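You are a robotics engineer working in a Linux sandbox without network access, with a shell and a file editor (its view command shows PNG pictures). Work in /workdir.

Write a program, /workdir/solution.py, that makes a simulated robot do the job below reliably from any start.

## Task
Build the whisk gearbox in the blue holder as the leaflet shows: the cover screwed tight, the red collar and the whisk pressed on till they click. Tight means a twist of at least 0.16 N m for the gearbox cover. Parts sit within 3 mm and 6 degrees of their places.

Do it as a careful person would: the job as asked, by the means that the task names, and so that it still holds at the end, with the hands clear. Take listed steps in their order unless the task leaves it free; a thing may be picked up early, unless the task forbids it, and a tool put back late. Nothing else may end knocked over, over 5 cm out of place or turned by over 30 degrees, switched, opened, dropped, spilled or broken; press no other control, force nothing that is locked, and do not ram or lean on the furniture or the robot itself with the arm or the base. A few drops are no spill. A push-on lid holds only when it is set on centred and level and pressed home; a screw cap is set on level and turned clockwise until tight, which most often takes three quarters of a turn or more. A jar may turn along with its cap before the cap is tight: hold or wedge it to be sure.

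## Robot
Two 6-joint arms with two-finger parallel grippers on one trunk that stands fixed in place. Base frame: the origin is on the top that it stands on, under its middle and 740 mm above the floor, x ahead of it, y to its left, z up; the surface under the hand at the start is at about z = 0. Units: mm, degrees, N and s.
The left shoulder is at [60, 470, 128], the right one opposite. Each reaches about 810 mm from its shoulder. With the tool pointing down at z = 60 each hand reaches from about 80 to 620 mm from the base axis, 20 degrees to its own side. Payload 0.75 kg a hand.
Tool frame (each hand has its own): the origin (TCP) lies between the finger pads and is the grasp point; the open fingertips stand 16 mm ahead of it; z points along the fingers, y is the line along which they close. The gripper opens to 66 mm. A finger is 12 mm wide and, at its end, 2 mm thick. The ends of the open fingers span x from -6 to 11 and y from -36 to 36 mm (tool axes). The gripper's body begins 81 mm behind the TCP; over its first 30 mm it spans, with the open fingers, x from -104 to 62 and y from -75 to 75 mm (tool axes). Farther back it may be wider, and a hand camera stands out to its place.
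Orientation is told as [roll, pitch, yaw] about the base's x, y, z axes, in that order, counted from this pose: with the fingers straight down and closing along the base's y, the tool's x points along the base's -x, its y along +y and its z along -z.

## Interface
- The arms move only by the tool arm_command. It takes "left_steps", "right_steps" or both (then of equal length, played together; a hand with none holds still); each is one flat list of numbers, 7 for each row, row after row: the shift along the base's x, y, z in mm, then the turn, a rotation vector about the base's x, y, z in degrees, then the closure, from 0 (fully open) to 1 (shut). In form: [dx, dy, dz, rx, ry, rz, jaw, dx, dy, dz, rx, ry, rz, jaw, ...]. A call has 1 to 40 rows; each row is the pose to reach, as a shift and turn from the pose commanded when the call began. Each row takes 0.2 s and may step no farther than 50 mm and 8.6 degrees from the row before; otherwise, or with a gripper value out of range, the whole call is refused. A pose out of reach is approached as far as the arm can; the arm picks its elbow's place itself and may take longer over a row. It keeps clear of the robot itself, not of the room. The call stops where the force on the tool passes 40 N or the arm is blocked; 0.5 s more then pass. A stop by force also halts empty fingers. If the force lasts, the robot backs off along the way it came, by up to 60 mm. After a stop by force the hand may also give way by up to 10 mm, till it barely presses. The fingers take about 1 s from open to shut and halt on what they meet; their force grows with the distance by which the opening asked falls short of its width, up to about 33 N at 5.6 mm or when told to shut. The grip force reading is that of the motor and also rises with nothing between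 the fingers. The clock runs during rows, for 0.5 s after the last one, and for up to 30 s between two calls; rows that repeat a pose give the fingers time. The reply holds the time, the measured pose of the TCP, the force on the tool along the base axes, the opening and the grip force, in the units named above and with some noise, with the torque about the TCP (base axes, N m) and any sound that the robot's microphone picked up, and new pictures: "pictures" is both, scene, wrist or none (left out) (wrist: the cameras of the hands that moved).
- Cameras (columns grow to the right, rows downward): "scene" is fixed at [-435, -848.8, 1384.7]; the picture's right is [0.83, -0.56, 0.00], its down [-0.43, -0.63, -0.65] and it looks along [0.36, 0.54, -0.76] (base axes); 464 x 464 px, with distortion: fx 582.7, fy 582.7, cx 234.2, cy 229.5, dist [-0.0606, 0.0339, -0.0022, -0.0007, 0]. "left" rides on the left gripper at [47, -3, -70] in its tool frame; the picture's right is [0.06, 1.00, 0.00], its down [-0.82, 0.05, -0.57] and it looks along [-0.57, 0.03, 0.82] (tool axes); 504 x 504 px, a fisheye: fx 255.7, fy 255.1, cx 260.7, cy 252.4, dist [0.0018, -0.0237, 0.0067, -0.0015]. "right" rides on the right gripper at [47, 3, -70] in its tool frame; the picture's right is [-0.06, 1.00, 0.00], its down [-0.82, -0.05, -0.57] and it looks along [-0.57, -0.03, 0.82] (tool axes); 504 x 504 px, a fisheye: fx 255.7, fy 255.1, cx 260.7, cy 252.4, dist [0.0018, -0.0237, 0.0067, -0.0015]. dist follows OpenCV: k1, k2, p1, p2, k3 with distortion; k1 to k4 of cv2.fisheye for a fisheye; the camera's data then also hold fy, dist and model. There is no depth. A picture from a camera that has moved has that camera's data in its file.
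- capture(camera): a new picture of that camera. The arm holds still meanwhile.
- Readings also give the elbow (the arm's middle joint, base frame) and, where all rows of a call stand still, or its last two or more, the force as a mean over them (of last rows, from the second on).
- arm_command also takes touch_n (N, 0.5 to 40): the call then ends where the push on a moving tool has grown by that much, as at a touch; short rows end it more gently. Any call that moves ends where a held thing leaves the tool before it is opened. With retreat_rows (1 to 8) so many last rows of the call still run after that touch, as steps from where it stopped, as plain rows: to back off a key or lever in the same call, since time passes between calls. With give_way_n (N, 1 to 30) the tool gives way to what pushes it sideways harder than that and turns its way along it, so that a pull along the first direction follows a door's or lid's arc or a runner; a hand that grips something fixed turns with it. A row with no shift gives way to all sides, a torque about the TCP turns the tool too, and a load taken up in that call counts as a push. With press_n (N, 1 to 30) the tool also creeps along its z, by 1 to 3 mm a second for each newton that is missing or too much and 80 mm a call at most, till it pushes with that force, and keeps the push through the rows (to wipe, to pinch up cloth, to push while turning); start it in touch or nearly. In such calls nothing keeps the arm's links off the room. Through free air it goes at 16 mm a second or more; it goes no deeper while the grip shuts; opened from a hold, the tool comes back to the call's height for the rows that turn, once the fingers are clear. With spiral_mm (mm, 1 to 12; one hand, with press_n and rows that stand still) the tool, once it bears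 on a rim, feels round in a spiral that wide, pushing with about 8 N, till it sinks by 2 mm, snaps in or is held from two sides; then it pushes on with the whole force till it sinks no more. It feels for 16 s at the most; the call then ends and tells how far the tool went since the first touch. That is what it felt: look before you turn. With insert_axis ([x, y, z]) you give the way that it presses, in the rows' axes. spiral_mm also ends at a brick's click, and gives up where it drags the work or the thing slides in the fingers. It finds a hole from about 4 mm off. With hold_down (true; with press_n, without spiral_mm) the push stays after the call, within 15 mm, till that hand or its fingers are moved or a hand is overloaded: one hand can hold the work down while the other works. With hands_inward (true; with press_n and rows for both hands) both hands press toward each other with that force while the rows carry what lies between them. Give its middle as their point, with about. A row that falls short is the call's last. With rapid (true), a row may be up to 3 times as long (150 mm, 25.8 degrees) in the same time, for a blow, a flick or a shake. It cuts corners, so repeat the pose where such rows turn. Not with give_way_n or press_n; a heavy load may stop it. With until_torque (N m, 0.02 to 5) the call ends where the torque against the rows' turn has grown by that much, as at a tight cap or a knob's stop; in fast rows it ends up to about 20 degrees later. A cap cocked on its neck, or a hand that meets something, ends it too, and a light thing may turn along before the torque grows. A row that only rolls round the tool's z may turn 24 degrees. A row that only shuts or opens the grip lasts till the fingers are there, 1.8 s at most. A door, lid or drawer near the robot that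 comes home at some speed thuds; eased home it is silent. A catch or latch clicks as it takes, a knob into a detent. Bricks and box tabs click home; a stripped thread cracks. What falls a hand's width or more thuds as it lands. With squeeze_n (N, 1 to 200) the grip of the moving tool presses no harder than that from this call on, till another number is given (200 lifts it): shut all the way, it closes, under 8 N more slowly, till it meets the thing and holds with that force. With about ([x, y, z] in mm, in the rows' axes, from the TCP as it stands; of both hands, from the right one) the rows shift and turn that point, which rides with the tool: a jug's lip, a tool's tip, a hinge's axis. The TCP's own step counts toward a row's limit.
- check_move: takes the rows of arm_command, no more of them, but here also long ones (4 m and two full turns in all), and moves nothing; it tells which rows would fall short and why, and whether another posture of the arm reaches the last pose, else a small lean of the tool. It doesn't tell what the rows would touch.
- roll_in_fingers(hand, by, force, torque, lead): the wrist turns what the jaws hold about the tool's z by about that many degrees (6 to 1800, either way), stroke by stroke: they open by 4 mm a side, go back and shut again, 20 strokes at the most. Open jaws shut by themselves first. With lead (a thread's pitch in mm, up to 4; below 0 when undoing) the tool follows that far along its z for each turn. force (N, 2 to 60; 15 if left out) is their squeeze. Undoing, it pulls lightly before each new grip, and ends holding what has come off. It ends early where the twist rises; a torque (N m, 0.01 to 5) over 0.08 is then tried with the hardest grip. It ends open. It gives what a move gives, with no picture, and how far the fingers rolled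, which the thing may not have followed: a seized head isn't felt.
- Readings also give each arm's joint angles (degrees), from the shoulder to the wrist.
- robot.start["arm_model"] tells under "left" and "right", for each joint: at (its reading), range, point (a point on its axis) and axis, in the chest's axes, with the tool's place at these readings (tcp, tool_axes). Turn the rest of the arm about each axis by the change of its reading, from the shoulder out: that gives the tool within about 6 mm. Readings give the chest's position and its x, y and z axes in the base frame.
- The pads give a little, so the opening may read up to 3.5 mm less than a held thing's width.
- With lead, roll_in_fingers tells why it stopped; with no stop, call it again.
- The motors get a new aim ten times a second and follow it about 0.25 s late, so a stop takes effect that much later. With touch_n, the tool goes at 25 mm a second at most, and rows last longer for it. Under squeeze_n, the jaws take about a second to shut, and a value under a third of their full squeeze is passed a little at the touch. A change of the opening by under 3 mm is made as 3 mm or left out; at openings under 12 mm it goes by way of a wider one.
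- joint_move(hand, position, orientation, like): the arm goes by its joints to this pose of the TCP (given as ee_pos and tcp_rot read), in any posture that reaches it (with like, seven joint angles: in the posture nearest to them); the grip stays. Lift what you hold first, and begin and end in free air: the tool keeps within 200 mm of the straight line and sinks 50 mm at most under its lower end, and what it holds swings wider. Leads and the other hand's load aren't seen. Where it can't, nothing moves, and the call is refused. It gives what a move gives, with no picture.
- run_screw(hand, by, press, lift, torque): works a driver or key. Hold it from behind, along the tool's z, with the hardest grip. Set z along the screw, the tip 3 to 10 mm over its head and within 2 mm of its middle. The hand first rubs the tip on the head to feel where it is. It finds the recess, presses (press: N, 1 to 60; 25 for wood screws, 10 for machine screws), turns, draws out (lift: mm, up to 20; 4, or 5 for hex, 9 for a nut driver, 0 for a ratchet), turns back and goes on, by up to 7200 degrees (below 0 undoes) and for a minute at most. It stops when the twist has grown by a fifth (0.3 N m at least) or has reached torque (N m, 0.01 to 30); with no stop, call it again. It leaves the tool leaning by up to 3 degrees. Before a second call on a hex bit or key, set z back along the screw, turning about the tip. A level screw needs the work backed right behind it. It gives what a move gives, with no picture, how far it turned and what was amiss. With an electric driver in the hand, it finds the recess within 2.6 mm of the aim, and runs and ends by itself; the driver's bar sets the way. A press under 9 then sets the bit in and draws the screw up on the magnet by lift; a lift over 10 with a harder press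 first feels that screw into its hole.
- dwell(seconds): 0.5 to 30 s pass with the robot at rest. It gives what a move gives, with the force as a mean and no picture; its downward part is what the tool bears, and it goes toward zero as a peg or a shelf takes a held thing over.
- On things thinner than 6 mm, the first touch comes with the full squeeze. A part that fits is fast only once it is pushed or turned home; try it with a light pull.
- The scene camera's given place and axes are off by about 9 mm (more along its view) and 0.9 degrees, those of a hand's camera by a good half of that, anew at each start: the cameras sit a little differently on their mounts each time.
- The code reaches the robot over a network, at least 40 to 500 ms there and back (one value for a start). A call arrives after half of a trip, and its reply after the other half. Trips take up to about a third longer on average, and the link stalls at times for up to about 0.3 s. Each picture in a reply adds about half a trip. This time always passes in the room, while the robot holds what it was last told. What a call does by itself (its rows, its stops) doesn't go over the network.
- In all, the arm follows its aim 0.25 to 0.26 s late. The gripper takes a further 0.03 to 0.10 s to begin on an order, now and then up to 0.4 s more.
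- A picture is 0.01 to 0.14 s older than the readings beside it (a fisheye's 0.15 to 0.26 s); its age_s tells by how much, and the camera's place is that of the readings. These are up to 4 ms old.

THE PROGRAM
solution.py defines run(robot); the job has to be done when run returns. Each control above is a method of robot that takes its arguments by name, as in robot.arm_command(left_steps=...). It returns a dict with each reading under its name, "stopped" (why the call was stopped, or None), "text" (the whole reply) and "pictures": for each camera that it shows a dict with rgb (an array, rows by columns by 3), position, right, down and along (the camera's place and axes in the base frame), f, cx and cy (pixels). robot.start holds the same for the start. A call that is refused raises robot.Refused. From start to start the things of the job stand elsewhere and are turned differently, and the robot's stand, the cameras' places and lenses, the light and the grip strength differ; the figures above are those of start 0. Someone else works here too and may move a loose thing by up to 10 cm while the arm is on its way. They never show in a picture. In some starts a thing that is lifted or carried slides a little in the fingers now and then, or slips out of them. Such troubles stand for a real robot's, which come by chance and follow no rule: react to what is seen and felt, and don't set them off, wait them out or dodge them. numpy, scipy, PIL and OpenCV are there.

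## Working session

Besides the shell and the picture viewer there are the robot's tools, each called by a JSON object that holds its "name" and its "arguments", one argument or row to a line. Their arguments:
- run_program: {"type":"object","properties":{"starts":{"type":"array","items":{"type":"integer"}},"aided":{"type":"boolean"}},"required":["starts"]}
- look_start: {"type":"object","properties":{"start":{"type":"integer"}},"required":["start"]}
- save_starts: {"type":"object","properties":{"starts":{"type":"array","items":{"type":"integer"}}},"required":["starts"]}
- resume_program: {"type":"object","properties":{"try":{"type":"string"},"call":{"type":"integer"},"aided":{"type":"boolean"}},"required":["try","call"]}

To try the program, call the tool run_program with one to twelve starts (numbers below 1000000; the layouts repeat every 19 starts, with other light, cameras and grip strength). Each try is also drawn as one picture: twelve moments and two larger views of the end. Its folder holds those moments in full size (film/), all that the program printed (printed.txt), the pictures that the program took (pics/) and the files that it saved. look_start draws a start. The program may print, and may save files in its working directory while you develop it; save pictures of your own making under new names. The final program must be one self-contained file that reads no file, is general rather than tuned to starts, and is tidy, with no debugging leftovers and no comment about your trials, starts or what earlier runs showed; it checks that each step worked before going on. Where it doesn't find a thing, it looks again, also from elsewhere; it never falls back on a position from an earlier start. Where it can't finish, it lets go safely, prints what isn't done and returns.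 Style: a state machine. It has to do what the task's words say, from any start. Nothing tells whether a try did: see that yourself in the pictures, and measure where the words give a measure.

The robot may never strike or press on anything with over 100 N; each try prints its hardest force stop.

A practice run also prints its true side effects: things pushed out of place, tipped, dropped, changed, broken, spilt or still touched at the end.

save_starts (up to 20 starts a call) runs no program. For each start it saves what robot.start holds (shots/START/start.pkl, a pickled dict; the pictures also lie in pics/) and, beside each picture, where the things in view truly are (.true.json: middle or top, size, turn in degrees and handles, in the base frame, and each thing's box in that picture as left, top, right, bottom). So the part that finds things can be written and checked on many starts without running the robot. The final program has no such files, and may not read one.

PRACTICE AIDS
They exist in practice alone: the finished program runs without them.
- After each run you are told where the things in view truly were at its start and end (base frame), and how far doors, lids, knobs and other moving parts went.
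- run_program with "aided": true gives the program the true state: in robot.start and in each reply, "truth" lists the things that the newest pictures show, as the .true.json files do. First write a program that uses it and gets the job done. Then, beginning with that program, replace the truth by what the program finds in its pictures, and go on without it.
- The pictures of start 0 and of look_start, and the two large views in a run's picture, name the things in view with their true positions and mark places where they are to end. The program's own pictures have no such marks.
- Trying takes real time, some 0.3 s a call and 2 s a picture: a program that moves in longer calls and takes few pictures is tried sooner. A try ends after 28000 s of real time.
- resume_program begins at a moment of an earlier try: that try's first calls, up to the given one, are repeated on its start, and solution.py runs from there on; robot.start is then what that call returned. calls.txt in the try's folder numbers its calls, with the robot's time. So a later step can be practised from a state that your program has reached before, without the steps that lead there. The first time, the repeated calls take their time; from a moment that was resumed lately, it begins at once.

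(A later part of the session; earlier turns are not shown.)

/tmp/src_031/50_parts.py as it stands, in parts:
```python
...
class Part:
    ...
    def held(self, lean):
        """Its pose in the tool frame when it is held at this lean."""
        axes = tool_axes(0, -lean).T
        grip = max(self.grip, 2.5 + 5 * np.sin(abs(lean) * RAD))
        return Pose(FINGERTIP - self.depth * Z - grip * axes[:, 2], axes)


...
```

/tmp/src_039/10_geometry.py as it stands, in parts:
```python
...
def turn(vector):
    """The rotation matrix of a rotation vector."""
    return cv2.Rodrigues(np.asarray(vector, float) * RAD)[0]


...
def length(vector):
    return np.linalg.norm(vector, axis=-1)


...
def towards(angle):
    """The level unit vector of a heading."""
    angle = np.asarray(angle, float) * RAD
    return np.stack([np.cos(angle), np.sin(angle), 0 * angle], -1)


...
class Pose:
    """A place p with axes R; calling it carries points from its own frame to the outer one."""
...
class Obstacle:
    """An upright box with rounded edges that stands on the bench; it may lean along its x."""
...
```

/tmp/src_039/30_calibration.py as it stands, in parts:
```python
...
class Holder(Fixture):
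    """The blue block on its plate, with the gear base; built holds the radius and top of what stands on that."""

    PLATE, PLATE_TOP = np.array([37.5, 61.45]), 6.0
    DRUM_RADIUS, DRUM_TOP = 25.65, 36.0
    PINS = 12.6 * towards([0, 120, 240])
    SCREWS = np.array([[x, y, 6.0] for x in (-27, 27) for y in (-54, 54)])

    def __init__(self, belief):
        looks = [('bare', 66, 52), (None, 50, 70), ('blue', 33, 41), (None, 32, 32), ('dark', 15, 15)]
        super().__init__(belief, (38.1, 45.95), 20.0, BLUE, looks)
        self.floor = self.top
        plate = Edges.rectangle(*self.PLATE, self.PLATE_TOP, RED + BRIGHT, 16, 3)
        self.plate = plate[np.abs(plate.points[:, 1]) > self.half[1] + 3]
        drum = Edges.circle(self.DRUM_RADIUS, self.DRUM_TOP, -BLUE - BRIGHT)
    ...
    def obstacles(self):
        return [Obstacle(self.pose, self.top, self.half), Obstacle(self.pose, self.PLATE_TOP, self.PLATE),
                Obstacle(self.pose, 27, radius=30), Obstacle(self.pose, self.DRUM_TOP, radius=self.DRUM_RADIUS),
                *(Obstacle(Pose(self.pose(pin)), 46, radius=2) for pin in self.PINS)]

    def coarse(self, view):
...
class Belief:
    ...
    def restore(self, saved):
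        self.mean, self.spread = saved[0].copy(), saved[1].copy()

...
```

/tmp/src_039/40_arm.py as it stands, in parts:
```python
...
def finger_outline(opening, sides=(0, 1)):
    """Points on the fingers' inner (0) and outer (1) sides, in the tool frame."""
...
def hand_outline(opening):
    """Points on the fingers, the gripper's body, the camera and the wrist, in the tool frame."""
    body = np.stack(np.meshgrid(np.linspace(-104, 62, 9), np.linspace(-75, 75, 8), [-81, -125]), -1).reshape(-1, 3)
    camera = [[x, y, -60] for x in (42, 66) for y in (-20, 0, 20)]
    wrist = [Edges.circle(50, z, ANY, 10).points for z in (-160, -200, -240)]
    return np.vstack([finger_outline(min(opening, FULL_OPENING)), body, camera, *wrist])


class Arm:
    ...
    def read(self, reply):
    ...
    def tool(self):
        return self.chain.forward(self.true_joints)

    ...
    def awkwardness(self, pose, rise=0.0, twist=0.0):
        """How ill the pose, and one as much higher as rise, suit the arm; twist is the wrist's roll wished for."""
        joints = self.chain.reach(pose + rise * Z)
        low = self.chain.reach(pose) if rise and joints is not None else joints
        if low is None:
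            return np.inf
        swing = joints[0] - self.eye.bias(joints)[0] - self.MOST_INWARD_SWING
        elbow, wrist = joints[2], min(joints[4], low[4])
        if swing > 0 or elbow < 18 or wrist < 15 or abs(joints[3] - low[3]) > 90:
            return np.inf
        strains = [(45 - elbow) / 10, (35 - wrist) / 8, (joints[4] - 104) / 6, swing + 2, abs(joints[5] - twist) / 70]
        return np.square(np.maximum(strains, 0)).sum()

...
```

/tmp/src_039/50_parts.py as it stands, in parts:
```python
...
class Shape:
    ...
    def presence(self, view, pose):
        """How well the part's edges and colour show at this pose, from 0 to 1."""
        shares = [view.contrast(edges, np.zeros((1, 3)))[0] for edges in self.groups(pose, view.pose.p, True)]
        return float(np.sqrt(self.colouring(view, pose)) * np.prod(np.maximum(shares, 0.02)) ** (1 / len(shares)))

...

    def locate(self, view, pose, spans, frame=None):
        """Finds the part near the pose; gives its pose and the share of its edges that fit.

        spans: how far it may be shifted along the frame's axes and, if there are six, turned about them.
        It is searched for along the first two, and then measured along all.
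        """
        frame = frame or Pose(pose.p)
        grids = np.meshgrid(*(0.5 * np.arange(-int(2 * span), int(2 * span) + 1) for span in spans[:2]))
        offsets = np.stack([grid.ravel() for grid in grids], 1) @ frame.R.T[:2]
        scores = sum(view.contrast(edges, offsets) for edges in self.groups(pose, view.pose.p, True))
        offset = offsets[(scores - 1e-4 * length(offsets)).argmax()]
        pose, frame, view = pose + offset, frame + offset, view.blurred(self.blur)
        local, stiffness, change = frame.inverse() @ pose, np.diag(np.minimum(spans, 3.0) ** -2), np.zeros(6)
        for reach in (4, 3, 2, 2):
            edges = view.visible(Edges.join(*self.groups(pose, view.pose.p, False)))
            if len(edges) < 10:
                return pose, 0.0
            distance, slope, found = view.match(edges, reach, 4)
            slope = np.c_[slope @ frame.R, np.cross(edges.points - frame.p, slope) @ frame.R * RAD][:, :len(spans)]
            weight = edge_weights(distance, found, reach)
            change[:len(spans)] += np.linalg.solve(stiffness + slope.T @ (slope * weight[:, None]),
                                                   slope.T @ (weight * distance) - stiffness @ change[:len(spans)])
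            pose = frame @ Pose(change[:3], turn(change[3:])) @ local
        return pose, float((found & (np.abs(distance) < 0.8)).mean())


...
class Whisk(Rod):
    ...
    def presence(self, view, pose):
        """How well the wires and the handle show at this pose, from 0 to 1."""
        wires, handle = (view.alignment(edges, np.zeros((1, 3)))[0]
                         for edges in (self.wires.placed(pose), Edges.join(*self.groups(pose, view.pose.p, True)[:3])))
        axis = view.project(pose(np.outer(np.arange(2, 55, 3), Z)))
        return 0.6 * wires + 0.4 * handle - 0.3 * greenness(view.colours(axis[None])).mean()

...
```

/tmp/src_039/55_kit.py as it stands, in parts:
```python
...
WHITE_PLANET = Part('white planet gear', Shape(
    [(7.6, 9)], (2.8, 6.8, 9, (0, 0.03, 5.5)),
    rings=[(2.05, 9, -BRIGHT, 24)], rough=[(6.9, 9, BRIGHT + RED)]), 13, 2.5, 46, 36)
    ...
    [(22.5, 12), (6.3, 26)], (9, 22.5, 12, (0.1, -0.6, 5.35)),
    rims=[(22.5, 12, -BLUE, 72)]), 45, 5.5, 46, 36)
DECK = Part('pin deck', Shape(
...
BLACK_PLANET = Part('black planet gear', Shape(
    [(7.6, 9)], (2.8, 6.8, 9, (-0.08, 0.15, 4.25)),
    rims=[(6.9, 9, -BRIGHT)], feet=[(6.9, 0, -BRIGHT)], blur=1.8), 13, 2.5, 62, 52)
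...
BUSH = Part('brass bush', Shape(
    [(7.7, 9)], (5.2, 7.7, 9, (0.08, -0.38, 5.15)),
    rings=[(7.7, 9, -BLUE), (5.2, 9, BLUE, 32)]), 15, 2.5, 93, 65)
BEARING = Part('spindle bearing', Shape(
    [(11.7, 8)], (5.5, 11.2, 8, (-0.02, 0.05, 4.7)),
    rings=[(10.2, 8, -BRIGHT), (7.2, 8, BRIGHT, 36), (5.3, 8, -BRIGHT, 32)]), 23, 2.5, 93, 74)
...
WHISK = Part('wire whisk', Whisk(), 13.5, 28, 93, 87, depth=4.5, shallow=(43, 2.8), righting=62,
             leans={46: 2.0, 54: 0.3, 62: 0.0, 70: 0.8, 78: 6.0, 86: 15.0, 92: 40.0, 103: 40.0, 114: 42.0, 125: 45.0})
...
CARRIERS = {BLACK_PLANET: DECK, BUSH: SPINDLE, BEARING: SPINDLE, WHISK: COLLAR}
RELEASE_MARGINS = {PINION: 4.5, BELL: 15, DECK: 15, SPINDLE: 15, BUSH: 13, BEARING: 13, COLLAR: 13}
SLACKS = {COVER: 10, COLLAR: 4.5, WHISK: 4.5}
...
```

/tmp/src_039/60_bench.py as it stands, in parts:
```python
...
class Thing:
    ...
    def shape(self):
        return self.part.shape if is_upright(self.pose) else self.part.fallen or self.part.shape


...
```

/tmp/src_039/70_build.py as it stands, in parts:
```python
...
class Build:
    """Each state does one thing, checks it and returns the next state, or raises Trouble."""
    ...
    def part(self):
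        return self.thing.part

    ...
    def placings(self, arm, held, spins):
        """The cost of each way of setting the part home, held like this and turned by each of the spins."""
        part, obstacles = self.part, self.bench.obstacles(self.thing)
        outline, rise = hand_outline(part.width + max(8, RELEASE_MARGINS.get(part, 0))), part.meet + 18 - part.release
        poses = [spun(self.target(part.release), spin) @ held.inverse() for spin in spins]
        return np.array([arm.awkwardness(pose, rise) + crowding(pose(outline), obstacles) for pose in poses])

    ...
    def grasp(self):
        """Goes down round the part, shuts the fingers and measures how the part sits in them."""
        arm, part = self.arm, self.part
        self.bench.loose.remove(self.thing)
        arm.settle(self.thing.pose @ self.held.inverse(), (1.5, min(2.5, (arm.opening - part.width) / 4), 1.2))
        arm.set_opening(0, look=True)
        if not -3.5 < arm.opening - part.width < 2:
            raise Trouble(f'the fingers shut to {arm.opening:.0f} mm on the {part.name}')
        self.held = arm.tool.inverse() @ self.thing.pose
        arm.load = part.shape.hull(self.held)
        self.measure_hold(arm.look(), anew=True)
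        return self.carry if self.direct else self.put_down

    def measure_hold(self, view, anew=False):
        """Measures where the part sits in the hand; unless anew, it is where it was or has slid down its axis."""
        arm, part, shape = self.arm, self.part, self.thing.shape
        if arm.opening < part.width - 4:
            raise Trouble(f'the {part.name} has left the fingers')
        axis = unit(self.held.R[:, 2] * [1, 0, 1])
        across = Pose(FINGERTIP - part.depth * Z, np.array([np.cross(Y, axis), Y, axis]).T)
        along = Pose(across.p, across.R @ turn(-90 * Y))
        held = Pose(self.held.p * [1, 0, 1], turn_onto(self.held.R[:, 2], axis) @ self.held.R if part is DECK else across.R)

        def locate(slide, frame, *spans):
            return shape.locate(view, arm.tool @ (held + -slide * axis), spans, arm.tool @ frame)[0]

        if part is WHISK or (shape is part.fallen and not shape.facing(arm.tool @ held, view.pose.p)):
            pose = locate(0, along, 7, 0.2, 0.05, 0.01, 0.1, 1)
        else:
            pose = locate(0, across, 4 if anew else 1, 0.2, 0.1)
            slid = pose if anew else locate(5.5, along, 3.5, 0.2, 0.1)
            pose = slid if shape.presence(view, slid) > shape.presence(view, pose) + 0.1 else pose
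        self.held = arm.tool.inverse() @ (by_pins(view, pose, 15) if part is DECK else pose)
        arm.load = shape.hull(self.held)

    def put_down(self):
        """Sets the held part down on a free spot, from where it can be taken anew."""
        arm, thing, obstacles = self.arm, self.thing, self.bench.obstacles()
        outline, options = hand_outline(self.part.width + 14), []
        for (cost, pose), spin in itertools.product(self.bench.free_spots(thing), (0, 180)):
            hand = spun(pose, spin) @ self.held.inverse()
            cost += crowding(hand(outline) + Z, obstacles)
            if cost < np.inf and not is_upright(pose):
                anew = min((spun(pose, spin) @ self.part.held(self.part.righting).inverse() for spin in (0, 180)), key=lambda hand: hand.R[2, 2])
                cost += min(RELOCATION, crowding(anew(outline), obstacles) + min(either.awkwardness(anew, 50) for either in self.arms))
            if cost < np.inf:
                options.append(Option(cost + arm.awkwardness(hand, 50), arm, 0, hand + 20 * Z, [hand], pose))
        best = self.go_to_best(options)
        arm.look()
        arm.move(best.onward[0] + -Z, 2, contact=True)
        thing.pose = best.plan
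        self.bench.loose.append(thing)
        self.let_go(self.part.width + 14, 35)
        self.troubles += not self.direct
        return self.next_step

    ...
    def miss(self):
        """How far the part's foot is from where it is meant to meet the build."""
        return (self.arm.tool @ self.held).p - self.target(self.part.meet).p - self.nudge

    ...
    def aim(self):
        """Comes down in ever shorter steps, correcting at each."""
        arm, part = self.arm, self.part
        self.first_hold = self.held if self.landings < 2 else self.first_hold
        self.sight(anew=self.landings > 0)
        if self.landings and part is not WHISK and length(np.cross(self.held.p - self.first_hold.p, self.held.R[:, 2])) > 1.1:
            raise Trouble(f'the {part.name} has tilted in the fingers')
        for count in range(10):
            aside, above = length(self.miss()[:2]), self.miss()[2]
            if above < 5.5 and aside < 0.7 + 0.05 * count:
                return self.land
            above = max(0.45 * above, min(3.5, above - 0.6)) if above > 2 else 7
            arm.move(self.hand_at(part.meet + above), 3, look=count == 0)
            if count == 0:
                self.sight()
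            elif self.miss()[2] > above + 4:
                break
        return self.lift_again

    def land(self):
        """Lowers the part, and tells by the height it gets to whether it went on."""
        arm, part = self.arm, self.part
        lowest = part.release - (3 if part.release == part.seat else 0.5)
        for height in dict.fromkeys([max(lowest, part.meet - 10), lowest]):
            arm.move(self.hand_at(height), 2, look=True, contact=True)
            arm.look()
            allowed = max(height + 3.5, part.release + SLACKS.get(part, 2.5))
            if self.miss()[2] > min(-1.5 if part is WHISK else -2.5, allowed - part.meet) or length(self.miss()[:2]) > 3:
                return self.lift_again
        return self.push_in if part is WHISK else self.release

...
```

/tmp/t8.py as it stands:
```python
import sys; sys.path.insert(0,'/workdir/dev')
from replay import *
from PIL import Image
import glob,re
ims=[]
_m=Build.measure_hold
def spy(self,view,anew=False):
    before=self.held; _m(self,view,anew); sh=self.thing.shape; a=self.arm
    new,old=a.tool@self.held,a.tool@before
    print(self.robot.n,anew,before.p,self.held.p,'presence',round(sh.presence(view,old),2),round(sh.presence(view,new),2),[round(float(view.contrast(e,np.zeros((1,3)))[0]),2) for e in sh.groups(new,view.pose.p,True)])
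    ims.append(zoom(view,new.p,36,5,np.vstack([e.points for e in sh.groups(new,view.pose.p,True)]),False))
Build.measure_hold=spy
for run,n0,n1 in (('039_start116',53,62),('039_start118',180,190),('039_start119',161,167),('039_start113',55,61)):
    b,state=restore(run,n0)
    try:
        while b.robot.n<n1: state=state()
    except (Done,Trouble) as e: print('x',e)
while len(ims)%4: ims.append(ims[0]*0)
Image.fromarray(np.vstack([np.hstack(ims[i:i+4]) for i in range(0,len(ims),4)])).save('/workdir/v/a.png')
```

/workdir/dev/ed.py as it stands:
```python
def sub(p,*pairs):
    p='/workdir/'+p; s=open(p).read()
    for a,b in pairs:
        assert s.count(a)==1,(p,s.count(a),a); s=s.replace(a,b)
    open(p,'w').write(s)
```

```bash
cd /workdir; cat src/60_bench.py; ls runs; ls runs/039_start116 | head -30
```

```text
# ---------------------------------------------------------------- the bench

# How well a part must show to be sure of it, to be worth a closer look, and to be confirmed from close by.
SURE, LIKELY, CONFIRMED = 0.45, 0.3, 0.25
BENCH_MIDDLE, BENCH_REACH = (235, 0), (310, 520)


class Thing:
    """A loose part and where it is."""

    def __init__(self, part, pose):
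        self.part, self.pose = part, pose

    @property
    def shape(self):
        return self.part.shape if is_upright(self.pose) else self.part.fallen or self.part.shape


class Built:
    """A part in the holder; local is its place in the holder's frame, and done tells that it needs no more work."""

    def __init__(self, part, holder, local):
        self.part, self.shape, self.holder, self.local, self.done = part, part.shape, holder, local, False

    @property
    def pose(self):
        return self.holder.pose @ self.local


class Bench:
    """What is known of the things on the bench."""

    def __init__(self):
        self.belief = Belief()
        self.holder = Holder(self.belief)
        self.block = Box(self.belief, (22, 70), 18, 18, RED + BRIGHT, [('bare', 44, 92), (None, 30, 80), ('pale', 17, 63)])
        self.boxes = [self.block] + [
            Box(self.belief, (110, 116), 17, 4, colour, [('bare', 140, 146), (None, 120, 126), (kind, 104, 110)])
            for kind, colour in (('blue', BLUE), ('pale', RED + BRIGHT))]
        self.fixtures = [self.holder] + self.boxes
        self.robot = [Obstacle(Pose([-10, 0, 0]), top, radius=radius) for radius, top in ((55, 65), (45, 120), (28, 600))]
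        self.robot += [Obstacle(Pose([x, side * 470, 0]), top, radius=radius) for side in (1, -1)
                       for x, radius, top in ((60, 105, 30), (60, 85, 190), (-80, 85, 60))]
        self.leaflet = []
        self.loose, self.built, self.refuted = [], [], []
        self.surveyed = self.clicked = False

    def learn(self, view, afresh, load):
        """Calibrates the view's arm by the fixtures that show in it; afresh, they are sought all over it."""
        fixtures, sighted = self.fixtures, {}
        self.holder.built = [(length(thing.local.p[:2]) + radius, thing.local.p[2] + top)
                             for thing in self.built for radius, top in thing.shape.drums]
        if afresh:
            above = Map([view], 18, 3.0)
            for fixture in fixtures:
                pose, score = above.match(fixture.looks, np.arange(-44, 45, 4))
                if score > 0.84:
                    sighted[fixture] = pose
        hints = {fixture: view.project(pose(fixture.rim.points)) for fixture, pose in sighted.items()}
        for box in self.boxes:
            self.belief.loosen(box.slot, [0.2, 0.2, 0.05])
        near = [fixture for fixture, pose in sighted.items() if length(pose.p - fixture.pose.p) < 70]
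        view.eye.learn(view, [fixture for fixture in fixtures if fixture.known], {key: hints[key] for key in near}, load)
        for fixture, pose in sighted.items():
            if fixture not in view.matched and (fixture in self.boxes or not fixture.known):
                before, known, matched = self.belief.saved(), fixture.known, view.matched
                fixture.put(pose)
                view.eye.learn(view, [fixture], {fixture: hints[fixture]}, load)
                if view.matched.get(fixture, (0, 0))[1] < 25:
                    self.belief.restore(before)
                    fixture.known = known
                view.matched.update(matched)

    def heights(self, points):
        """The height of what lies under these points, loose things left out."""
        heights = np.zeros(np.shape(points)[:-1])
        for fixture in self.boxes + [self.holder]:
            if fixture is self.holder:
                heights[(np.abs(fixture.pose.inverse()(points)[..., :2]) < fixture.PLATE).all(-1)] = fixture.PLATE_TOP
            heights[fixture.covers(points)] = fixture.top
            heights[fixture.covers(points, -6)] = fixture.floor
        return heights

    def obstacles(self, *but):
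        """Everything known to stand on the bench, but for these things and fixtures."""
        obstacles = self.robot + self.leaflet
        for fixture in self.fixtures:
            obstacles += fixture.obstacles() if fixture.known and fixture not in but else []
        for thing in self.loose + self.built:
            obstacles += thing.shape.obstacles(thing.pose) if thing not in but else []
            if thing.part is DECK and thing in self.built:
                obstacles += [Obstacle(Pose(pin), BLACK_PLANET.meet, radius=2) for pin in thing.pose(Holder.PINS)]
        return Obstacles(obstacles)

    def free_spots(self, thing):
        """Poses on the bench or in a tray in which a thing that was taken up can be set down, each with its cost."""
        obstacles, spots = self.obstacles(), []
        half = 0 if is_upright(thing.pose) and thing.part is not WHISK else thing.shape.height / 2
        shape = thing.shape
        for place in np.array([[x, y, 0] for x in range(110, 440, 35) for y in range(-280, 281, 35)], float):
            for direction in range(0, 360, 30):
                line = place + np.outer(np.linspace(-half, half, 15), towards(direction))
                room = obstacles.clearances(line).min() - shape.radius
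                if room > 8 and np.ptp(self.heights(line)) == 0:
                    spots.append((length(place - thing.pose.p) / 100 + (40 / room) ** 2, place, direction))
        spots.sort(key=lambda spot: spot[0])
        return [(cost, shape.resting(place, direction, self.heights)) for cost, place, direction in spots[:150]]

    # -------------------------------------------------------- finding

    def find_leaflet(self, views):
        """The leaflet is what leans back behind a long straight foot."""
        above = Map(views, 0, 3.0)
        above.seen *= above.points[..., 0] > self.holder.pose.p[0] + 60
        pose, score = above.match([('bare', 8, 205, -14), ('taken', 25, 205, 28)], np.arange(-30, 31, 2), 0.3)
        self.leaflet = [Obstacle(pose + 100 * pose.R[:, 0], 270, (105, 225), lean=0.6)] if score > 0.6 else []

    def sightings(self, part, views):
        """Poses in which a part of this kind shows in the views, each with how well it shows."""
        shape, found = part.shape, []
        lines = [line for fixture in self.fixtures if fixture.known and part is WHISK for line in fixture.lines()]
        plain = {view: view.without_lines(*lines) for view in views}
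        poses = shape.candidates(plain.values(), self.heights, self.obstacles(self.block) if part is WHISK else self.obstacles())
        if part is WHISK:
            poses += [Pose(self.block.pose([0, y, 7])) for y in (-42.5, 42.5) if self.block.known]
            poses += [thing.pose.at_height(WHISK.seat) for thing in self.built if thing.part is COLLAR]
        for pose in poses:
            hull = shape.hull(pose)
            showing = [view for view in views if view.is_clear(view.project(hull)).mean() > 0.7]
            blur = {view: length(pose.p - view.pose.p) ** 2 / view.pose.p[2] for view in showing}
            showing = [view for view in sorted(showing, key=blur.get)[:3] if blur[view] < min(1400, 1.7 * min(blur.values()))]
            if not showing:
                continue
            if is_upright(pose):
                fits = [shape.refit(view, pose, self.heights, 5) for view in showing]
            else:
                showing = [plain[view] for view in showing]
                fits = [shape.climb(showing[:2], pose, self.heights, 4)] * len(showing)
            score = np.mean(sorted(shape.presence(view, fit) for view, fit in zip(showing, fits))[-2:])
            refutals = sum(old.part is part and length(old.pose.p - fits[0].p) < 8 for old in self.refuted)
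            hull = shape.hull(fits[0])
            on_bench = (np.abs(hull.mean(0)[:2] - BENCH_MIDDLE) < BENCH_REACH).all()
            if on_bench and Obstacles(self.robot + self.leaflet).clearances(hull).min() > -10 and refutals <= (score > SURE):
                like_screw = part is WHITE_PLANET and length(self.holder.pose(Holder.SCREWS) - fits[0].p).min() < 7
                found.append((score * (0.4 if like_screw else 1), Thing(part, fits[0])))
        return found

    def find(self, wanted, views, least):
        """Seeks those of the wanted parts in the views whose places are not known; tells if the first one's now is."""
        missing = list(wanted)
        for thing in self.loose:
            missing.remove(thing.part)
        for kinds in ([part for part in PARTS if part is not WHISK], [WHISK]):
            found = [pair for part in kinds if part in missing for pair in self.sightings(part, views)]
            for score, thing in sorted(found, key=lambda pair: -pair[0]):
                apart = thing.part is WHISK or all(
                    length((thing.pose.p - other.pose.p)[:2]) > thing.shape.radius + other.shape.radius - 4
                    for other in self.loose if other.part is not WHISK)
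                if score > least and thing.part in missing and apart:
                    missing.remove(thing.part)
                    self.loose.append(thing)
        return any(thing.part is wanted[0] for thing in self.loose)

    def survey(self, wanted, views):
        """Seeks the leaflet and all wanted parts anew, with the views placed as is now believed."""
        for view in views:
            view.eye.place(view)
        self.loose = []
        self.find_leaflet(views)
        for least in (SURE, LIKELY):
            self.find(wanted, views, least)

    def forget_absent(self, view):
        """Forgets the loose things that would show well in the view but do not."""
        for thing in list(self.loose):
            shape = thing.shape
            if view.is_clear(view.project(shape.hull(thing.pose))).all() and length(thing.pose.p - view.pose.p) < 330:
                pose = thing.pose if thing.part is WHISK else shape.refit(view, thing.pose, self.heights, 5)
                if shape.presence(view, pose) < 0.12:
                    self.loose.remove(thing)

    def confirm(self, thing, view, span):
        """Measures where a loose thing is and whether it has fallen over, and tells whether it shows there."""
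        shape, fallen = thing.shape, thing.part.fallen
        pose = shape.refit(view, thing.pose, self.heights, span)
        if thing.part is DECK:
            pose = by_pins(view, pose, 60)
        presence = max(shape.presence(view, pose), LIKELY * shape.boldest(view, pose))
        if fallen and shape is not fallen:
            (sized, fit), head = shape.sized(view, pose), pose(shape.height * Z)
            guesses = [fallen.lying(view, head, self.heights)] if fit < 0.7 else []
            guesses += [fallen.upturned(view, head, self.heights)] if sized.p[2] < self.heights(head) - 3 else []
            other = max(guesses, key=functools.partial(fallen.presence, view), default=None)
            if other and fallen.presence(view, other) > (CONFIRMED if fit < 0.7 else 0.6):
                pose, presence = other, 1.0
        if presence > CONFIRMED:
            thing.pose = shape.gauged(view, pose) if is_upright(pose) else pose
        return presence > CONFIRMED

    def refute(self, thing):
        """Gives up a loose thing; what was seen there will be less readily taken for it again."""
        self.loose.remove(thing)
        self.refuted.append(thing)

    # -------------------------------------------------------- the build

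    def sight_built(self, thing, view):
        """Where a built part shows in the view, the share of its edges that fit there, and the view without later parts."""
        later = self.built[self.built.index(thing) + 1:]
        view = view.without(*(other.shape.hull(other.pose) for other in later))
        frame = Pose(thing.pose.p, turn(heading(thing.pose.p - view.pose.p) * Z))
        spans = (0.05 if thing.part is COLLAR and thing.done else 2.5, 2.5, 0.1)
        return *thing.part.seated.locate(view, thing.pose, spans, frame), view

    def shift_of(self, part, view):
        """How far a built part, which has some play, sits beside its place; None if it does not show well."""
        thing = next(thing for thing in self.built if thing.part is part)
        pose, fit, _ = self.sight_built(thing, view)
        return (pose.p - thing.pose.p) * (1 - Z) if fit > 0.4 else None

    def showing(self, thing, view):
        """How well a built part shows in its place, from 0 to 1."""
        pose, _, view = self.sight_built(thing, view)
        return max(thing.part.seated.presence(view, pose), thing.shape.colouring(view, pose))
002_start11
003_start4
004_start5
006_start5
007_start24
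007_start5
008_start24
008_start5
009_start5
010_start5
011_start24
011_start5
012_start1
012_start5
013_start24
013_start5
014_start0
014_start1
014_start2
014_start3
014_start4
014_start5
014_start6
014_start7
014_start8
014_start9
015_start0
015_start16
015_start5
016_start1
016_start5
017_start0
017_start16
017_start5
018_start5
019_start17
020_start0
020_start16
020_start17
020_start5
021_start0
022_start0
023_start0
024_start0
025_start0
026_start0
027_start0
028_start0
029_start0
030_start4
031_start1
031_start11
031_start17
031_start2
031_start3
031_start4
032_start10
032_start11
032_start12
032_start13
032_start14
032_start15
032_start17
032_start2
032_start4
032_start6
032_start7
032_start8
033_start39
033_start41
033_start42
033_start43
033_start47
033_start48
033_start49
033_start50
033_start51
033_start54
033_start56
033_start57
034_start0
034_start1
034_start10
034_start13
034_start16
034_start2
034_start3
034_start5
034_start6
034_start7
034_start8
034_start9
035_start1
035_start10
035_start13
035_start16
035_start2
035_start6
035_start7
035_start8
036_start1
036_start10
036_start11
036_start12
036_start14
036_start16
036_start17
036_start4
036_start6
036_start7
037_start100
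037_start101
037_start102
037_start103
037_start104
037_start105
037_start106
037_start107
037_start108
037_start109
037_start110
037_start111
039_start112
039_start113
039_start114
039_start115
039_start116
039_start117
039_start118
039_start119
039_start120
039_start122
039_start125
039_start129
calls.txt
film
film.png
log.pkl
moves.txt
out.txt
pics
printed.txt
solution.py
state_100.pkl
state_101.pkl
state_104.pkl
state_105.pkl
state_111.pkl
state_113.pkl
state_114.pkl
state_116.pkl
state_118.pkl
state_120.pkl
state_121.pkl
state_123.pkl
state_124.pkl
state_126.pkl
state_127.pkl
state_128.pkl
state_138.pkl
state_140.pkl
state_141.pkl
state_145.pkl
state_147.pkl
```

```bash
cd /workdir; cat > /tmp/e1.py <<'E'
import sys; sys.path.insert(0,'/workdir/dev')
from ed import sub
sub('src/50_parts.py',
("def locate(self, view, pose, spans, frame=None):","def locate(self, view, pose, spans, frame=None, trust=1e-3):"),
("        It is searched for along the first two, and then measured along all.\n","        It is searched for along the first two, and then measured along all; trust is what a shift by a whole span costs.\n"),
("(scores - 1e-4 * length(offsets)).argmax()","(scores - trust * (length(offsets) / spans[0]) ** 2).argmax()"))
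sub('src/70_build.py',
('''"""Measures where the part sits in the hand; unless anew, it is where it was or has slid down its axis."""''',
 '''"""Measures where the part sits in the hand; unless anew, it most likely is where it was or has slid down its axis."""'''),
("spans, arm.tool @ frame)[0]\n","spans, arm.tool @ frame, trust=0.3 * (shape is not WHISK.shape))[0]\n"),
('''        else:
            pose = locate(0, across, 4 if anew else 1, 0.2, 0.1)
            slid = pose if anew else locate(5.5, along, 3.5, 0.2, 0.1)
            pose = slid if shape.presence(view, slid) > shape.presence(view, pose) + 0.1 else pose
''','''        elif anew:
            pose = locate(0, across, 4, 0.2, 0.1)
        else:
            kept = locate(0, across, 1, 0.2, 0.1)
            odds = {kept: 0.1 if length(kept.p - arm.tool(held.p)) < 0.8 else -0.1,
                    locate(4.5, along, 4.5, 0.2, 0.1): 0.0, locate(0, across, 6, 0.2, 0.1): -0.2}
            pose = max(odds, key=lambda fit: shape.presence(view, fit) + odds[fit])
'''))
E
python /tmp/e1.py; python /tmp/t8.py 2>&1 | grep -v '^ *$' | tail -40; grep -n "" runs/039_start116/out.txt | sed -n 10,40p | cut -c1-220
```

```text
56 True [ 5.5 -0.1 19.8] [ 5.2  0.  19.9] presence 0.73 0.73 [1.0, 0.77]
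58 False [ 5.2  0.  19.9] [ 5.8  0.  22.5] presence 0.1 0.5 [1.0, 0.49]
59 False [ 5.8  0.  22.5] [ 5.7  0.  22.5] presence 0.49 0.49 [1.0, 0.48]
183 True [ 6.1 -1.8 20. ] [ 6.6 -0.  19.8] presence 0.02 0.02 [-0.04, 0.81]
185 False [ 6.6 -0.  19.8] [ 6.3 -0.  19.8] presence 0.63 0.66 [0.92, 0.99]
186 False [ 6.3 -0.  19.8] [ 6.3  0.  19.7] presence 0.62 0.64 [0.92, 0.89]
163 True [ 2.3  0.2 18.3] [ 2.2  0.  18.2] presence 0.28 0.28 [0.82, 0.95]
165 False [ 2.2  0.  18.2] [ 2.2 -0.  18.3] presence 0.43 0.43 [0.81, 0.89]
166 False [ 2.2 -0.  18.3] [ 2.2 -0.  18.3] presence 0.39 0.39 [0.81, 0.8]
57 True [ 6.4  0.3 19.9] [ 6.1  0.  20.1] presence 0.6 0.6 [1.0, 0.79]
59 False [ 6.1  0.  20.1] [ 5.9  0.1 20.2] presence 0.21 0.21 [1.0, 0.08]
60 False [ 5.9  0.1 20.2] [ 6.   0.  20.2] presence 0.23 0.23 [1.0, 0.1]
10:  36 t 133.4 approach   white planet l op 31.0 F[ 0.2 -2.3  2. ] lean0 at[208.4 195.7   4. ] presence0.97 
11:  37 t 135.6 close_in   white planet l op 31.0 F[ 1.  -0.7  4. ] lean0 at[208.4 195.3   4. ] presence0.97 
12:  39 t 139.1 grasp      white planet l op 12.4 F[-0.2  0.   5. ] lean0 held[ 3.5  0.1 18.3]  
13:  41 t 144.7 carry      white planet l op 12.4 F[ 0.5 -1.1  3.4] lean1 miss[ 1.8 -0.5 14.6] held[ 3.5  0.1 18.3] tilt0.5  
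14:  45 t 150.0 aim        white planet l op 12.4 F[ 3.1 -9.7 -2.3] miss[-0.6 -0.6  3.5] held[ 3.4  0.  18.3] tilt0.1  
15:  47 t 154.2 land       white planet l op 12.4 F[ 1.7 -5.3 14. ] miss[  0.9  -0.  -10.3] held[ 3.4  0.  18.3] tilt0.3  
16:  50 t 159.5 release    white planet l op 22.3 F[ 0.9 -0.5 -5.6] whit[ 0.8 -0.1  0. ]fit1.00 showing0.97 
17:  52 t 166.4 approach   white planet l op 31.3 F[-0.3 -1.4  3.4] lean12 at[210.4 259.9   4. ] presence0.98 
18:  53 t 168.6 close_in   white planet l op 31.3 F[ 0.1 -1.1  4.2] lean12 at[210.4 259.5   4. ] presence0.99 
19:  56 t 173.2 grasp      white planet l op 11.8 F[ 1.2 -0.2  6.8] lean12 held[ 5.2  0.  19.9]  
20:  58 t 178.2 carry      white planet l op 11.5 F[-0.6  0.   3. ] lean12 miss[-0.9  1.  12.3] held[ 5.2  0.  19.9] tilt0.2  
21:  62 t 183.8 aim        white planet l op 11.5 F[  4.5 -11.2  -1.6] miss[-0.6 -0.5  3.4] held[ 7.3 -0.  19.4] tilt0.2  
22:  63 t 186.4 land       white planet l op 11.8 F[-0.9  1.2 10.8] miss[ 0.  -0.2 -5.1] held[ 7.3 -0.  19.4] tilt0.5  
23:  64 t 188.8 lift_again white planet l op 11.8 F[-0.7  0.2 -5.8] miss[ 0.1  1.1 14.6] held[ 7.3 -0.  19.4] tilt0.2  
24:  69 t 195.7 aim        white planet l op 11.8 F[ 1.4 -0.2  8.9] miss[ 0.5 -0.5  5. ] held[ 6.5  0.1 20.7] tilt0.0  
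25:  70 t 198.4 land       white planet l op 11.8 F[ 0.1  1.6 19.6] miss[ 4.  -4.5  4.1] held[ 6.5  0.1 20.7] tilt2.0  
26:  71 t 200.3 lift_again white planet l op 11.8 F[ 0.5 -1.6 -5. ] miss[-4.6  1.3 12.1] held[ 6.5  0.1 20.7] tilt0.5  
27:71 TROUBLE in aim the white planet gear has tilted in the fingers
28:  72 t 201.8 back_off   white planet l op 11.8 F[ 0.6 -1.1 -4.9]  
29:  78 t 215.7 put_down   white planet l op 26.7 F[-0.2 -0.4 -5.1] lean12 at[215. 245.   4.]  
30:  80 t 222.1 approach   white planet l op 30.7 F[ 0.4 -1.7  4.4] lean12 at[213.  245.3   4. ] presence0.97 
31:  81 t 224.3 close_in   white planet l op 30.7 F[ 0.8 -0.5  5. ] lean12 at[213.  244.7   4. ] presence0.97 
32:  83 t 227.5 grasp      white planet l op 12.4 F[ 2.6 -1.1  4.9] lean12 held[ 3.8  0.  18.5]  
33:  85 t 232.3 carry      white planet l op 12.4 F[ 0.  -1.2  2.6] lean11 miss[-1.8 -0.1 14. ] held[ 3.8  0.  18.5] tilt0.6  
34:  87 t 235.9 aim        white planet l op 12.4 F[ 2.  -5.9 15.1] miss[ 2.5 -3.9 12.5] held[ 3.8  0.  18.5] tilt1.4  
35:  88 t 237.4 lift_again white planet l op 12.4 F[0.3 2.1 0.8] miss[-0.7  0.6 12.2] held[ 3.8  0.  18.5] tilt0.2  
36:  90 t 241.0 aim        white planet l op 12.4 F[ 1.2 -4.6 19.1] miss[ 1.2 -1.8 12.2] held[ 3.8  0.  18.6] tilt0.9  
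37:  91 t 242.3 lift_again white planet l op 12.4 F[-0.9  2.7  7.5] miss[-0.1 -0.6 12.5] held[ 3.8  0.  18.6] tilt0.1  
38:  93 t 245.9 aim        white planet l op 12.1 F[-0.4 -1.6 21.6] miss[ 1.5 -1.9 11.5] held[ 3.8  0.1 18.6] tilt1.1  
39:  94 t 247.2 lift_again white planet l op 12.1 F[-1.3  3.8 10.3] miss[-0.4  0.3 11.5] held[ 3.8  0.1 18.6] tilt0.2  
40:  96 t 250.8 aim        white planet l op 12.1 F[-1.9  4.8 22.5] miss[ 0.6 -2.3 11.7] held[ 3.7  0.1 18.6] tilt0.9  
```

View /workdir/v/a.png

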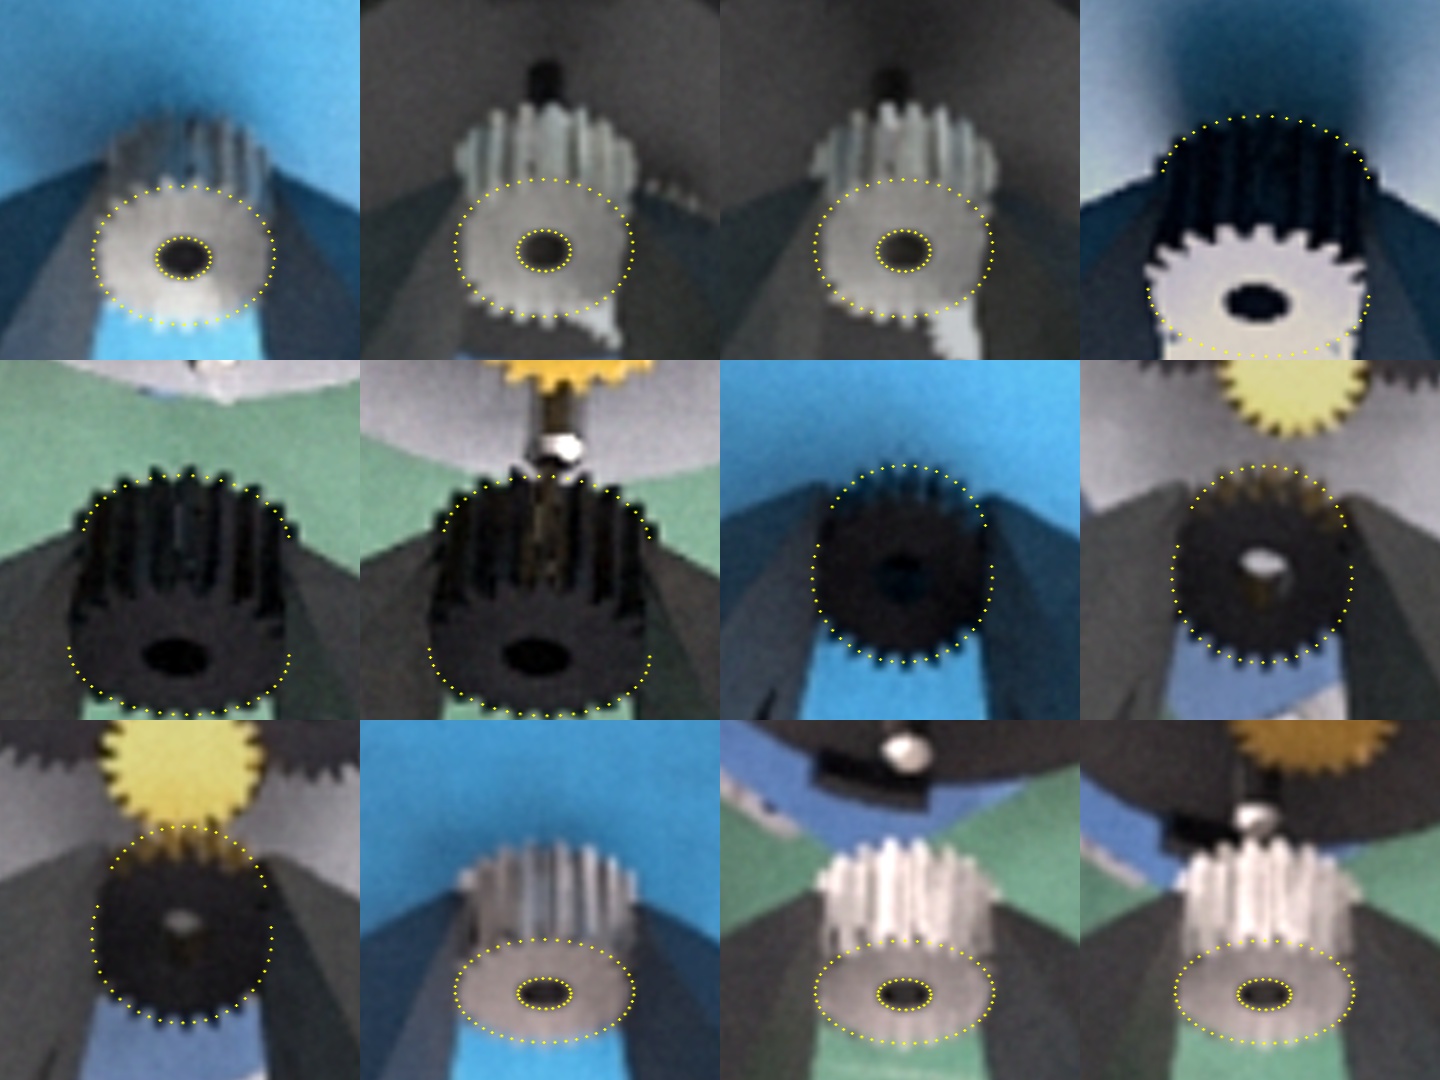

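```bash
cd /workdir; cat > /tmp/e2.py <<'E'
import sys; sys.path.insert(0,'/workdir/dev')
from ed import sub
sub('src/70_build.py',
('''            if self.miss()[2] > min(-1.5 if part is WHISK else -2.5, allowed - part.meet) or length(self.miss()[:2]) > 3:
                return self.lift_again
''','''            aside, above = length(self.miss()[:2]), self.miss()[2]
            if aside > 3 or above > min(-1.5 if part is WHISK else -2.5, allowed - part.meet):
                return self.release if part in SLIDERS and aside <= 3 and above < -4.5 else self.lift_again
'''),
('''"""Lowers the part, and tells by the height it gets to whether it went on."""''',
 '''"""Lowers the part, and tells by the height it gets to whether it went on; a ring that binds well on its shaft is let slide."""'''),
('''        outline, rise = hand_outline(part.width + max(8, RELEASE_MARGINS.get(part, 0))), part.meet + 18 - part.release
''','''        outline = np.vstack([hand_outline(part.width + max(8, RELEASE_MARGINS.get(part, 0))), finger_outline(part.width + 3, [0])])
        rise = part.meet + 18 - part.release
'''))
sub('src/55_kit.py',("45, 5.5, 46, 36)","45, 6.5, 46, 36)"),
("RELEASE_MARGINS =","SLIDERS = (WHITE_PLANET, BLACK_PLANET, BUSH, BEARING)\nRELEASE_MARGINS ="))
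sub('src/30_calibration.py',
('''                *(Obstacle(Pose(self.pose(pin)), 46, radius=2) for pin in self.PINS)]
''','''                *(Obstacle(Pose(self.pose(pin)), 46, radius=2) for pin in self.PINS),
                *(Obstacle(self.pose @ tab, 39, (1.3, 6)) for tab in self.TABS)]
'''),
("    SCREWS =","    TABS = [Pose(24.3 * towards(angle), turn(angle * Z)) for angle in (0, 120, 240)]\n    SCREWS ="))
sub('src/40_arm.py',("(45 - elbow) / 10","(55 - elbow) / 6"))
E
python /tmp/e2.py; ls /tmp/sv; grep -n -A14 "land *yellow" runs/039_start112/out.txt | cut -c1-200 | head -30
cat > /tmp/t9.py <<'E'
import sys; sys.path.insert(0,'/workdir/dev')
from replay import *
import re
new=Build.measure_hold
src=open('/tmp/src_039/70_build.py').read(); i=src.index('    def measure_hold'); j=src.index('    def put_down')
import textwrap; ns=dict(G); exec(textwrap.dedent(src[i:j]),ns); old=ns['measure_hold']
cnt=[0]
def spy(self,view,anew=False):
    before=self.held; new(self,view,anew); a=self.held; self.held=before; old(self,view,anew); cnt[0]+=1
    if length(a.p-self.held.p)>0.5: print(RUN,self.robot.n,self.part.name,anew,'before',before.p,'old',self.held.p,'new',a.p,'pres',round(self.thing.shape.presence(view,self.arm.tool@self.held),2),round(self.thing.shape.presence(view,self.arm.tool@a),2),flush=True)
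Build.measure_hold=spy
for RUN in sys.argv[1:]:
    lines=[l.split() for l in open(f'/workdir/runs/{RUN}/out.txt')]
    rows=[(int(l[0]),l) for l in lines if l and l[0].isdigit()]
    for (n0,_),(n1,l) in zip(rows,rows[1:]):
        if ('grasp' in l or 'aim' in l) and 'whisk' not in l and 'TROUBLE' not in l:
            try:
                b,state=restore(RUN,n0,n0+3)
                with contextlib.redirect_stdout(io.StringIO()) if False else contextlib.nullcontext(): state()
            except (Done,Trouble,FileNotFoundError) as e: pass
    print(RUN,'done',cnt,flush=True)
E
grep -n "def readlog" -A12 dev/load.py
```

```text
032_start8.pkl
037_start100.pkl
037_start101.pkl
037_start102.pkl
037_start103.pkl
037_start104.pkl
037_start105.pkl
037_start106.pkl
037_start107.pkl
037_start108.pkl
037_start109.pkl
037_start110.pkl
037_start111.pkl
51: 147 t 446.9 land       yellow bell  l op 43.9 F[-0.6  0.4  8.1] miss[ -1.3  -1.5 -10.3] held[ 6.5 -0.2 19.9] tilt0.6  
52-151 TROUBLE in release something is in the way of the hand
53- 153 t 456.2 back_off   yellow bell  l op 59.8 F[-0.2  0.4 -6.1]  
54- 157 t 467.6 approach   pin deck     r op 65.9 F[2.2 2.  2.8] lean24 at[ 152.8 -152.9    4.2] presence0.67 
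55- 158 t 469.9 close_in   pin deck     r op 65.9 F[ 0.4 -1.2  1.6] lean24 at[ 152.9 -152.8    4.4] presence0.71 
56- 162 t 476.0 grasp      pin deck     r op 50.8 F[4.2 2.4 5.9] lean24 held[ 1.8 -0.1 22. ]  
57- 164 t 481.9 carry      pin deck     r op 50.8 F[0.2 3.  3.1] lean24 miss[-0.9 -0.4 13. ] held[ 1.8 -0.1 22. ] tilt0.5  
58- 168 t 487.8 aim        pin deck     r op 50.8 F[ 5.  11.5  4.8] miss[0.4 0.5 3.9] held[ 1.4 -0.  21.7] tilt0.2  
59- 169 t 490.4 land       pin deck     r op 50.8 F[ 3.4  6.1 17.1] miss[1.  3.8 2.9] held[ 1.4 -0.  21.7] tilt1.8  
60- 170 t 492.4 lift_again pin deck     r op 50.8 F[ -3.6 -13.   -1.7] miss[-0.5 -0.8 14.2] held[ 1.4 -0.  21.7] tilt0.4  
61- 175 t 499.5 aim        pin deck     r op 50.8 F[ 6.3 18.6  0.6] miss[ 0.1 -0.3  4. ] held[ 1.5  0.  21.7] tilt0.1  
62- 176 t 502.2 land       pin deck     r op 50.8 F[ 1.4  0.4 16.1] miss[0.8 3.7 2.4] held[ 1.5  0.  21.7] tilt1.7  
63- 177 t 504.4 lift_again pin deck     r op 50.8 F[ -4.8 -13.6  -1.4] miss[-1.  -1.7  6.6] held[ 1.5  0.  21.7] tilt0.9  
64- 180 t 508.8 aim        pin deck     r op 50.8 F[ 2.8 13.2 -1.6] miss[ 0.5 -0.2  3.6] held[ 1.5  0.  21.7] tilt0.2  
65- 181 t 511.4 land       pin deck     r op 50.8 F[ 1.8  1.8 13.7] miss[0.5 3.2 2.3] held[ 1.5  0.  21.7] tilt1.6  
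21:def readlog(run):
22-    f=open(f'/workdir/runs/{run}/log.pkl','rb'); L=[]
23-    while True:
24-        try: L.append(pickle.load(f))
25-        except EOFError: return L
26-def told(s,h): return Pose(s[h+'_ee_pos'],tool_axes(*s[h+'_tcp_rot'][::-1]))
27-def joints_of(C,s,h): 
28-    q=np.array(s[h+'_joint angles'])[Chain.JOINTS]; e=C.solve(told(s,h),q); return q if e is None else e
29-def torques(C,s,h,q):
30-    p,P,A=C.links(q); return np.cross(A,(p.p-P)/1000)@np.array(s[h+'_force'])+A@np.array(s[h+'_wrist_torque'])
```

```bash
cd /workdir; sed -i 's/^new=Build.measure_hold/G["readlog"]=globals()["readlog"]=functools.lru_cache(1)(readlog); import replay; replay.readlog=G["readlog"]\nnew=Build.measure_hold/' /tmp/t9.py
export OMP_NUM_THREADS=1 OPENBLAS_NUM_THREADS=1
(timeout 330 python /tmp/t9.py 039_start112 039_start113 039_start114 039_start115 039_start117 039_start119 039_start120 039_start122 039_start125 039_start129 037_start104 037_start105 037_start107 037_start108 > /tmp/t9.out 2>&1 &) ; timeout 300 python dev/dry.py 037_start103 037_start108 037_start110 037_start111 037_start100 037_start106; cat /tmp/t9.out; awk '$1>=146 && $1<=153' runs/039_start112/moves.txt | cut -c1-220
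```

```text
The gearbox is built.
037_start103  brpi:r39/38° whpl:r29/24° whpl:l25/12° whpl:l50/12° yebe:r14 pide:r12 blpl:r30/24° blpl:l27/12° blpl:l55/24° spge:r12 brbu:l31/24° spbe:l14/24° geco:r5 reach_cover:r7/0° noco:l16/24° reach_top:r2/0° wiwh:r99/32°/m6 carry:r5/92° reach_top:r0/0° | j4 [31, 34] 51s
The gearbox is built.
037_start108  brpi:l43/38° whpl:l23/12° whpl:l25/12° whpl:l25/12° yebe:r14 pide:r13 blpl:l24/12° blpl:l27/12° blpl:l26/12° spge:r13 brbu:l26 spbe:l8 geco:r5 reach_cover:r7/0° noco:l10 reach_top:l2/0° wiwh:r13/11° carry:r4/70° reach_top:l3/12° | j4 [32, 46] 48s
The gearbox is built.
037_start110  brpi:r73/24° whpl:l24/12° whpl:l39/12° whpl:l35/12° yebe:r15 pide:r13 blpl:l25/12° blpl:l35 blpl:l37/12° spge:r13 brbu:l28/12° spbe:l10/12° geco:r5 reach_cover:r7/0° noco:l12/12° reach_top:r3/0° wiwh:r13/24° carry:r5/70° reach_top:r0/0° | j4 [33, 32] 47s
037_start111  brpi:r45/38° whpl:r34/24° whpl:l26/12° whpl:l43/12° yebe:r16 pide:r14 blpl:r31/24° blpl:l27/12° blpl:l49/12° spge:r14 spge:r12/m-45SEARCH brass bush | j4 [33, 46] 29s
The gearbox is built.
037_start100  brpi:l42/38° whpl:l25/12° whpl:l26/12° whpl:l26/12° yebe:r16 pide:r14 blpl:l25/12° blpl:l27/12° blpl:l26/12° spge:r14 brbu:l27 spbe:l9 geco:r6 reach_cover:r8/0° noco:l10 reach_top:l2/0° wiwh:r24/17° carry:r4/78° reach_top:l3/12° | j4 [32, 46] 47s
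039_start112 373 spindle gear False before [ 6.6  0.2 20. ] old [ 7.2  0.2 19.9] new [ 6.7  0.2 20.8] pres 0.74 0.85
039_start112 done [76]
039_start113 189 spindle gear False before [ 2.  -0.2 19.8] old [ 1.5  0.  21. ] new [ 2.1 -0.1 19.9] pres 0.79 0.64
039_start113 done [122]
039_start114 done [166]
039_start115 170 spindle gear False before [ 4.3  0.  19.7] old [ 4.2  0.  21. ] new [ 4.2 -0.  19.8] pres 0.79 0.67
039_start115 171 spindle gear False before [ 4.2  0.  21. ] old [ 3.3 -0.1 21. ] new [ 4.2 -0.  20.5] pres 0.84 0.85
039_start115 done [212]
039_start117 169 spindle gear False before [ 2.1  0.  20.4] old [ 2.5  0.  20.4] new [ 1.9  0.  20.4] pres 0.79 0.69
039_start117 done [256]
039_start119 done [304]
039_start120 182 spindle gear False before [ 4.7 -0.  20.1] old [ 4.7 -0.  21.2] new [ 4.7 -0.  20.6] pres 0.78 0.84
039_start120 183 spindle gear False before [ 4.7 -0.  21.2] old [ 3.9 -0.  21.2] new [ 4.7 -0.  20.8] pres 0.77 0.84
039_start120 done [351]
039_start122 done [445]
039_start125 done [489]
039_start129 done [530]
037_start104 166 spindle gear False before [ 4.8 -0.1 20.8] old [ 4.8 -0.  21.9] new [ 4.8 -0.  21.2] pres 0.8 0.82
037_start104 167 spindle gear False before [ 4.8 -0.  21.9] old [ 3.9 -0.1 21.8] new [ 4.8 -0.  21.3] pres 0.81 0.81
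037_start104 done [571]
037_start105 done [617]
037_start107 done [665]
037_start108 221 spindle gear False before [ 4.3  0.  20. ] old [ 4.2  0.1 21. ] new [ 4.3  0.  19.9] pres 0.87 0.77
037_start108 done [713]
146 l 7 goal [150.3 108.6  56.8] err [-0.8 -1.5  1.5 -0.2 -0.1 -0.3] F [ 0.8 -2.   2.9] op 43.9 q [ 69.7   2.2 126.6  21.2  35.1 -54.7] {'contact': True} 
147 l 3 goal [150.3 108.6  53.8] err [-1.2 -1.4  2.7 -0.6 -0.1 -0.1] F [-0.6  0.4  8.1] op 43.9 q [ 69.7   2.2 127.1  21.8  34.1 -55.2] {'contact': True} 
148 l 1 goal [149.  107.3  56.5] err [ 0.   0.  -0.1  0.   0.   0.1] F [-0.6 -2.1  5.1] op 43.9 q [ 69.7   2.2 127.2  21.8  34.1 -55.1]  
150 l 2 goal [149.  107.3  57.5] err [-6.6  0.3 -1.6  0.4  0.6 -0.4] F [-3.4  2.9 -1.6] op 59.0 q [ 70.5   2.2 127.3  22.   34.5 -54.7]  
151 l 2 goal [149.  107.3  57.5] err [-6.7  0.2 -1.4  0.3  0.3 -0.5] F [-2.8 -1.3 -5.1] op 59.0 q [ 70.6   2.1 127.3  21.7  34.3 -54.5]  
153 l 6 goal [145.4 117.3  79. ] err [ 5.   0.3  0.9 -0.1 -0.2  0.2] F [-0.2  0.4 -6.1] op 59.8 q [ 68.7  -2.1 126.8  19.5  39.  -53.4]  
```

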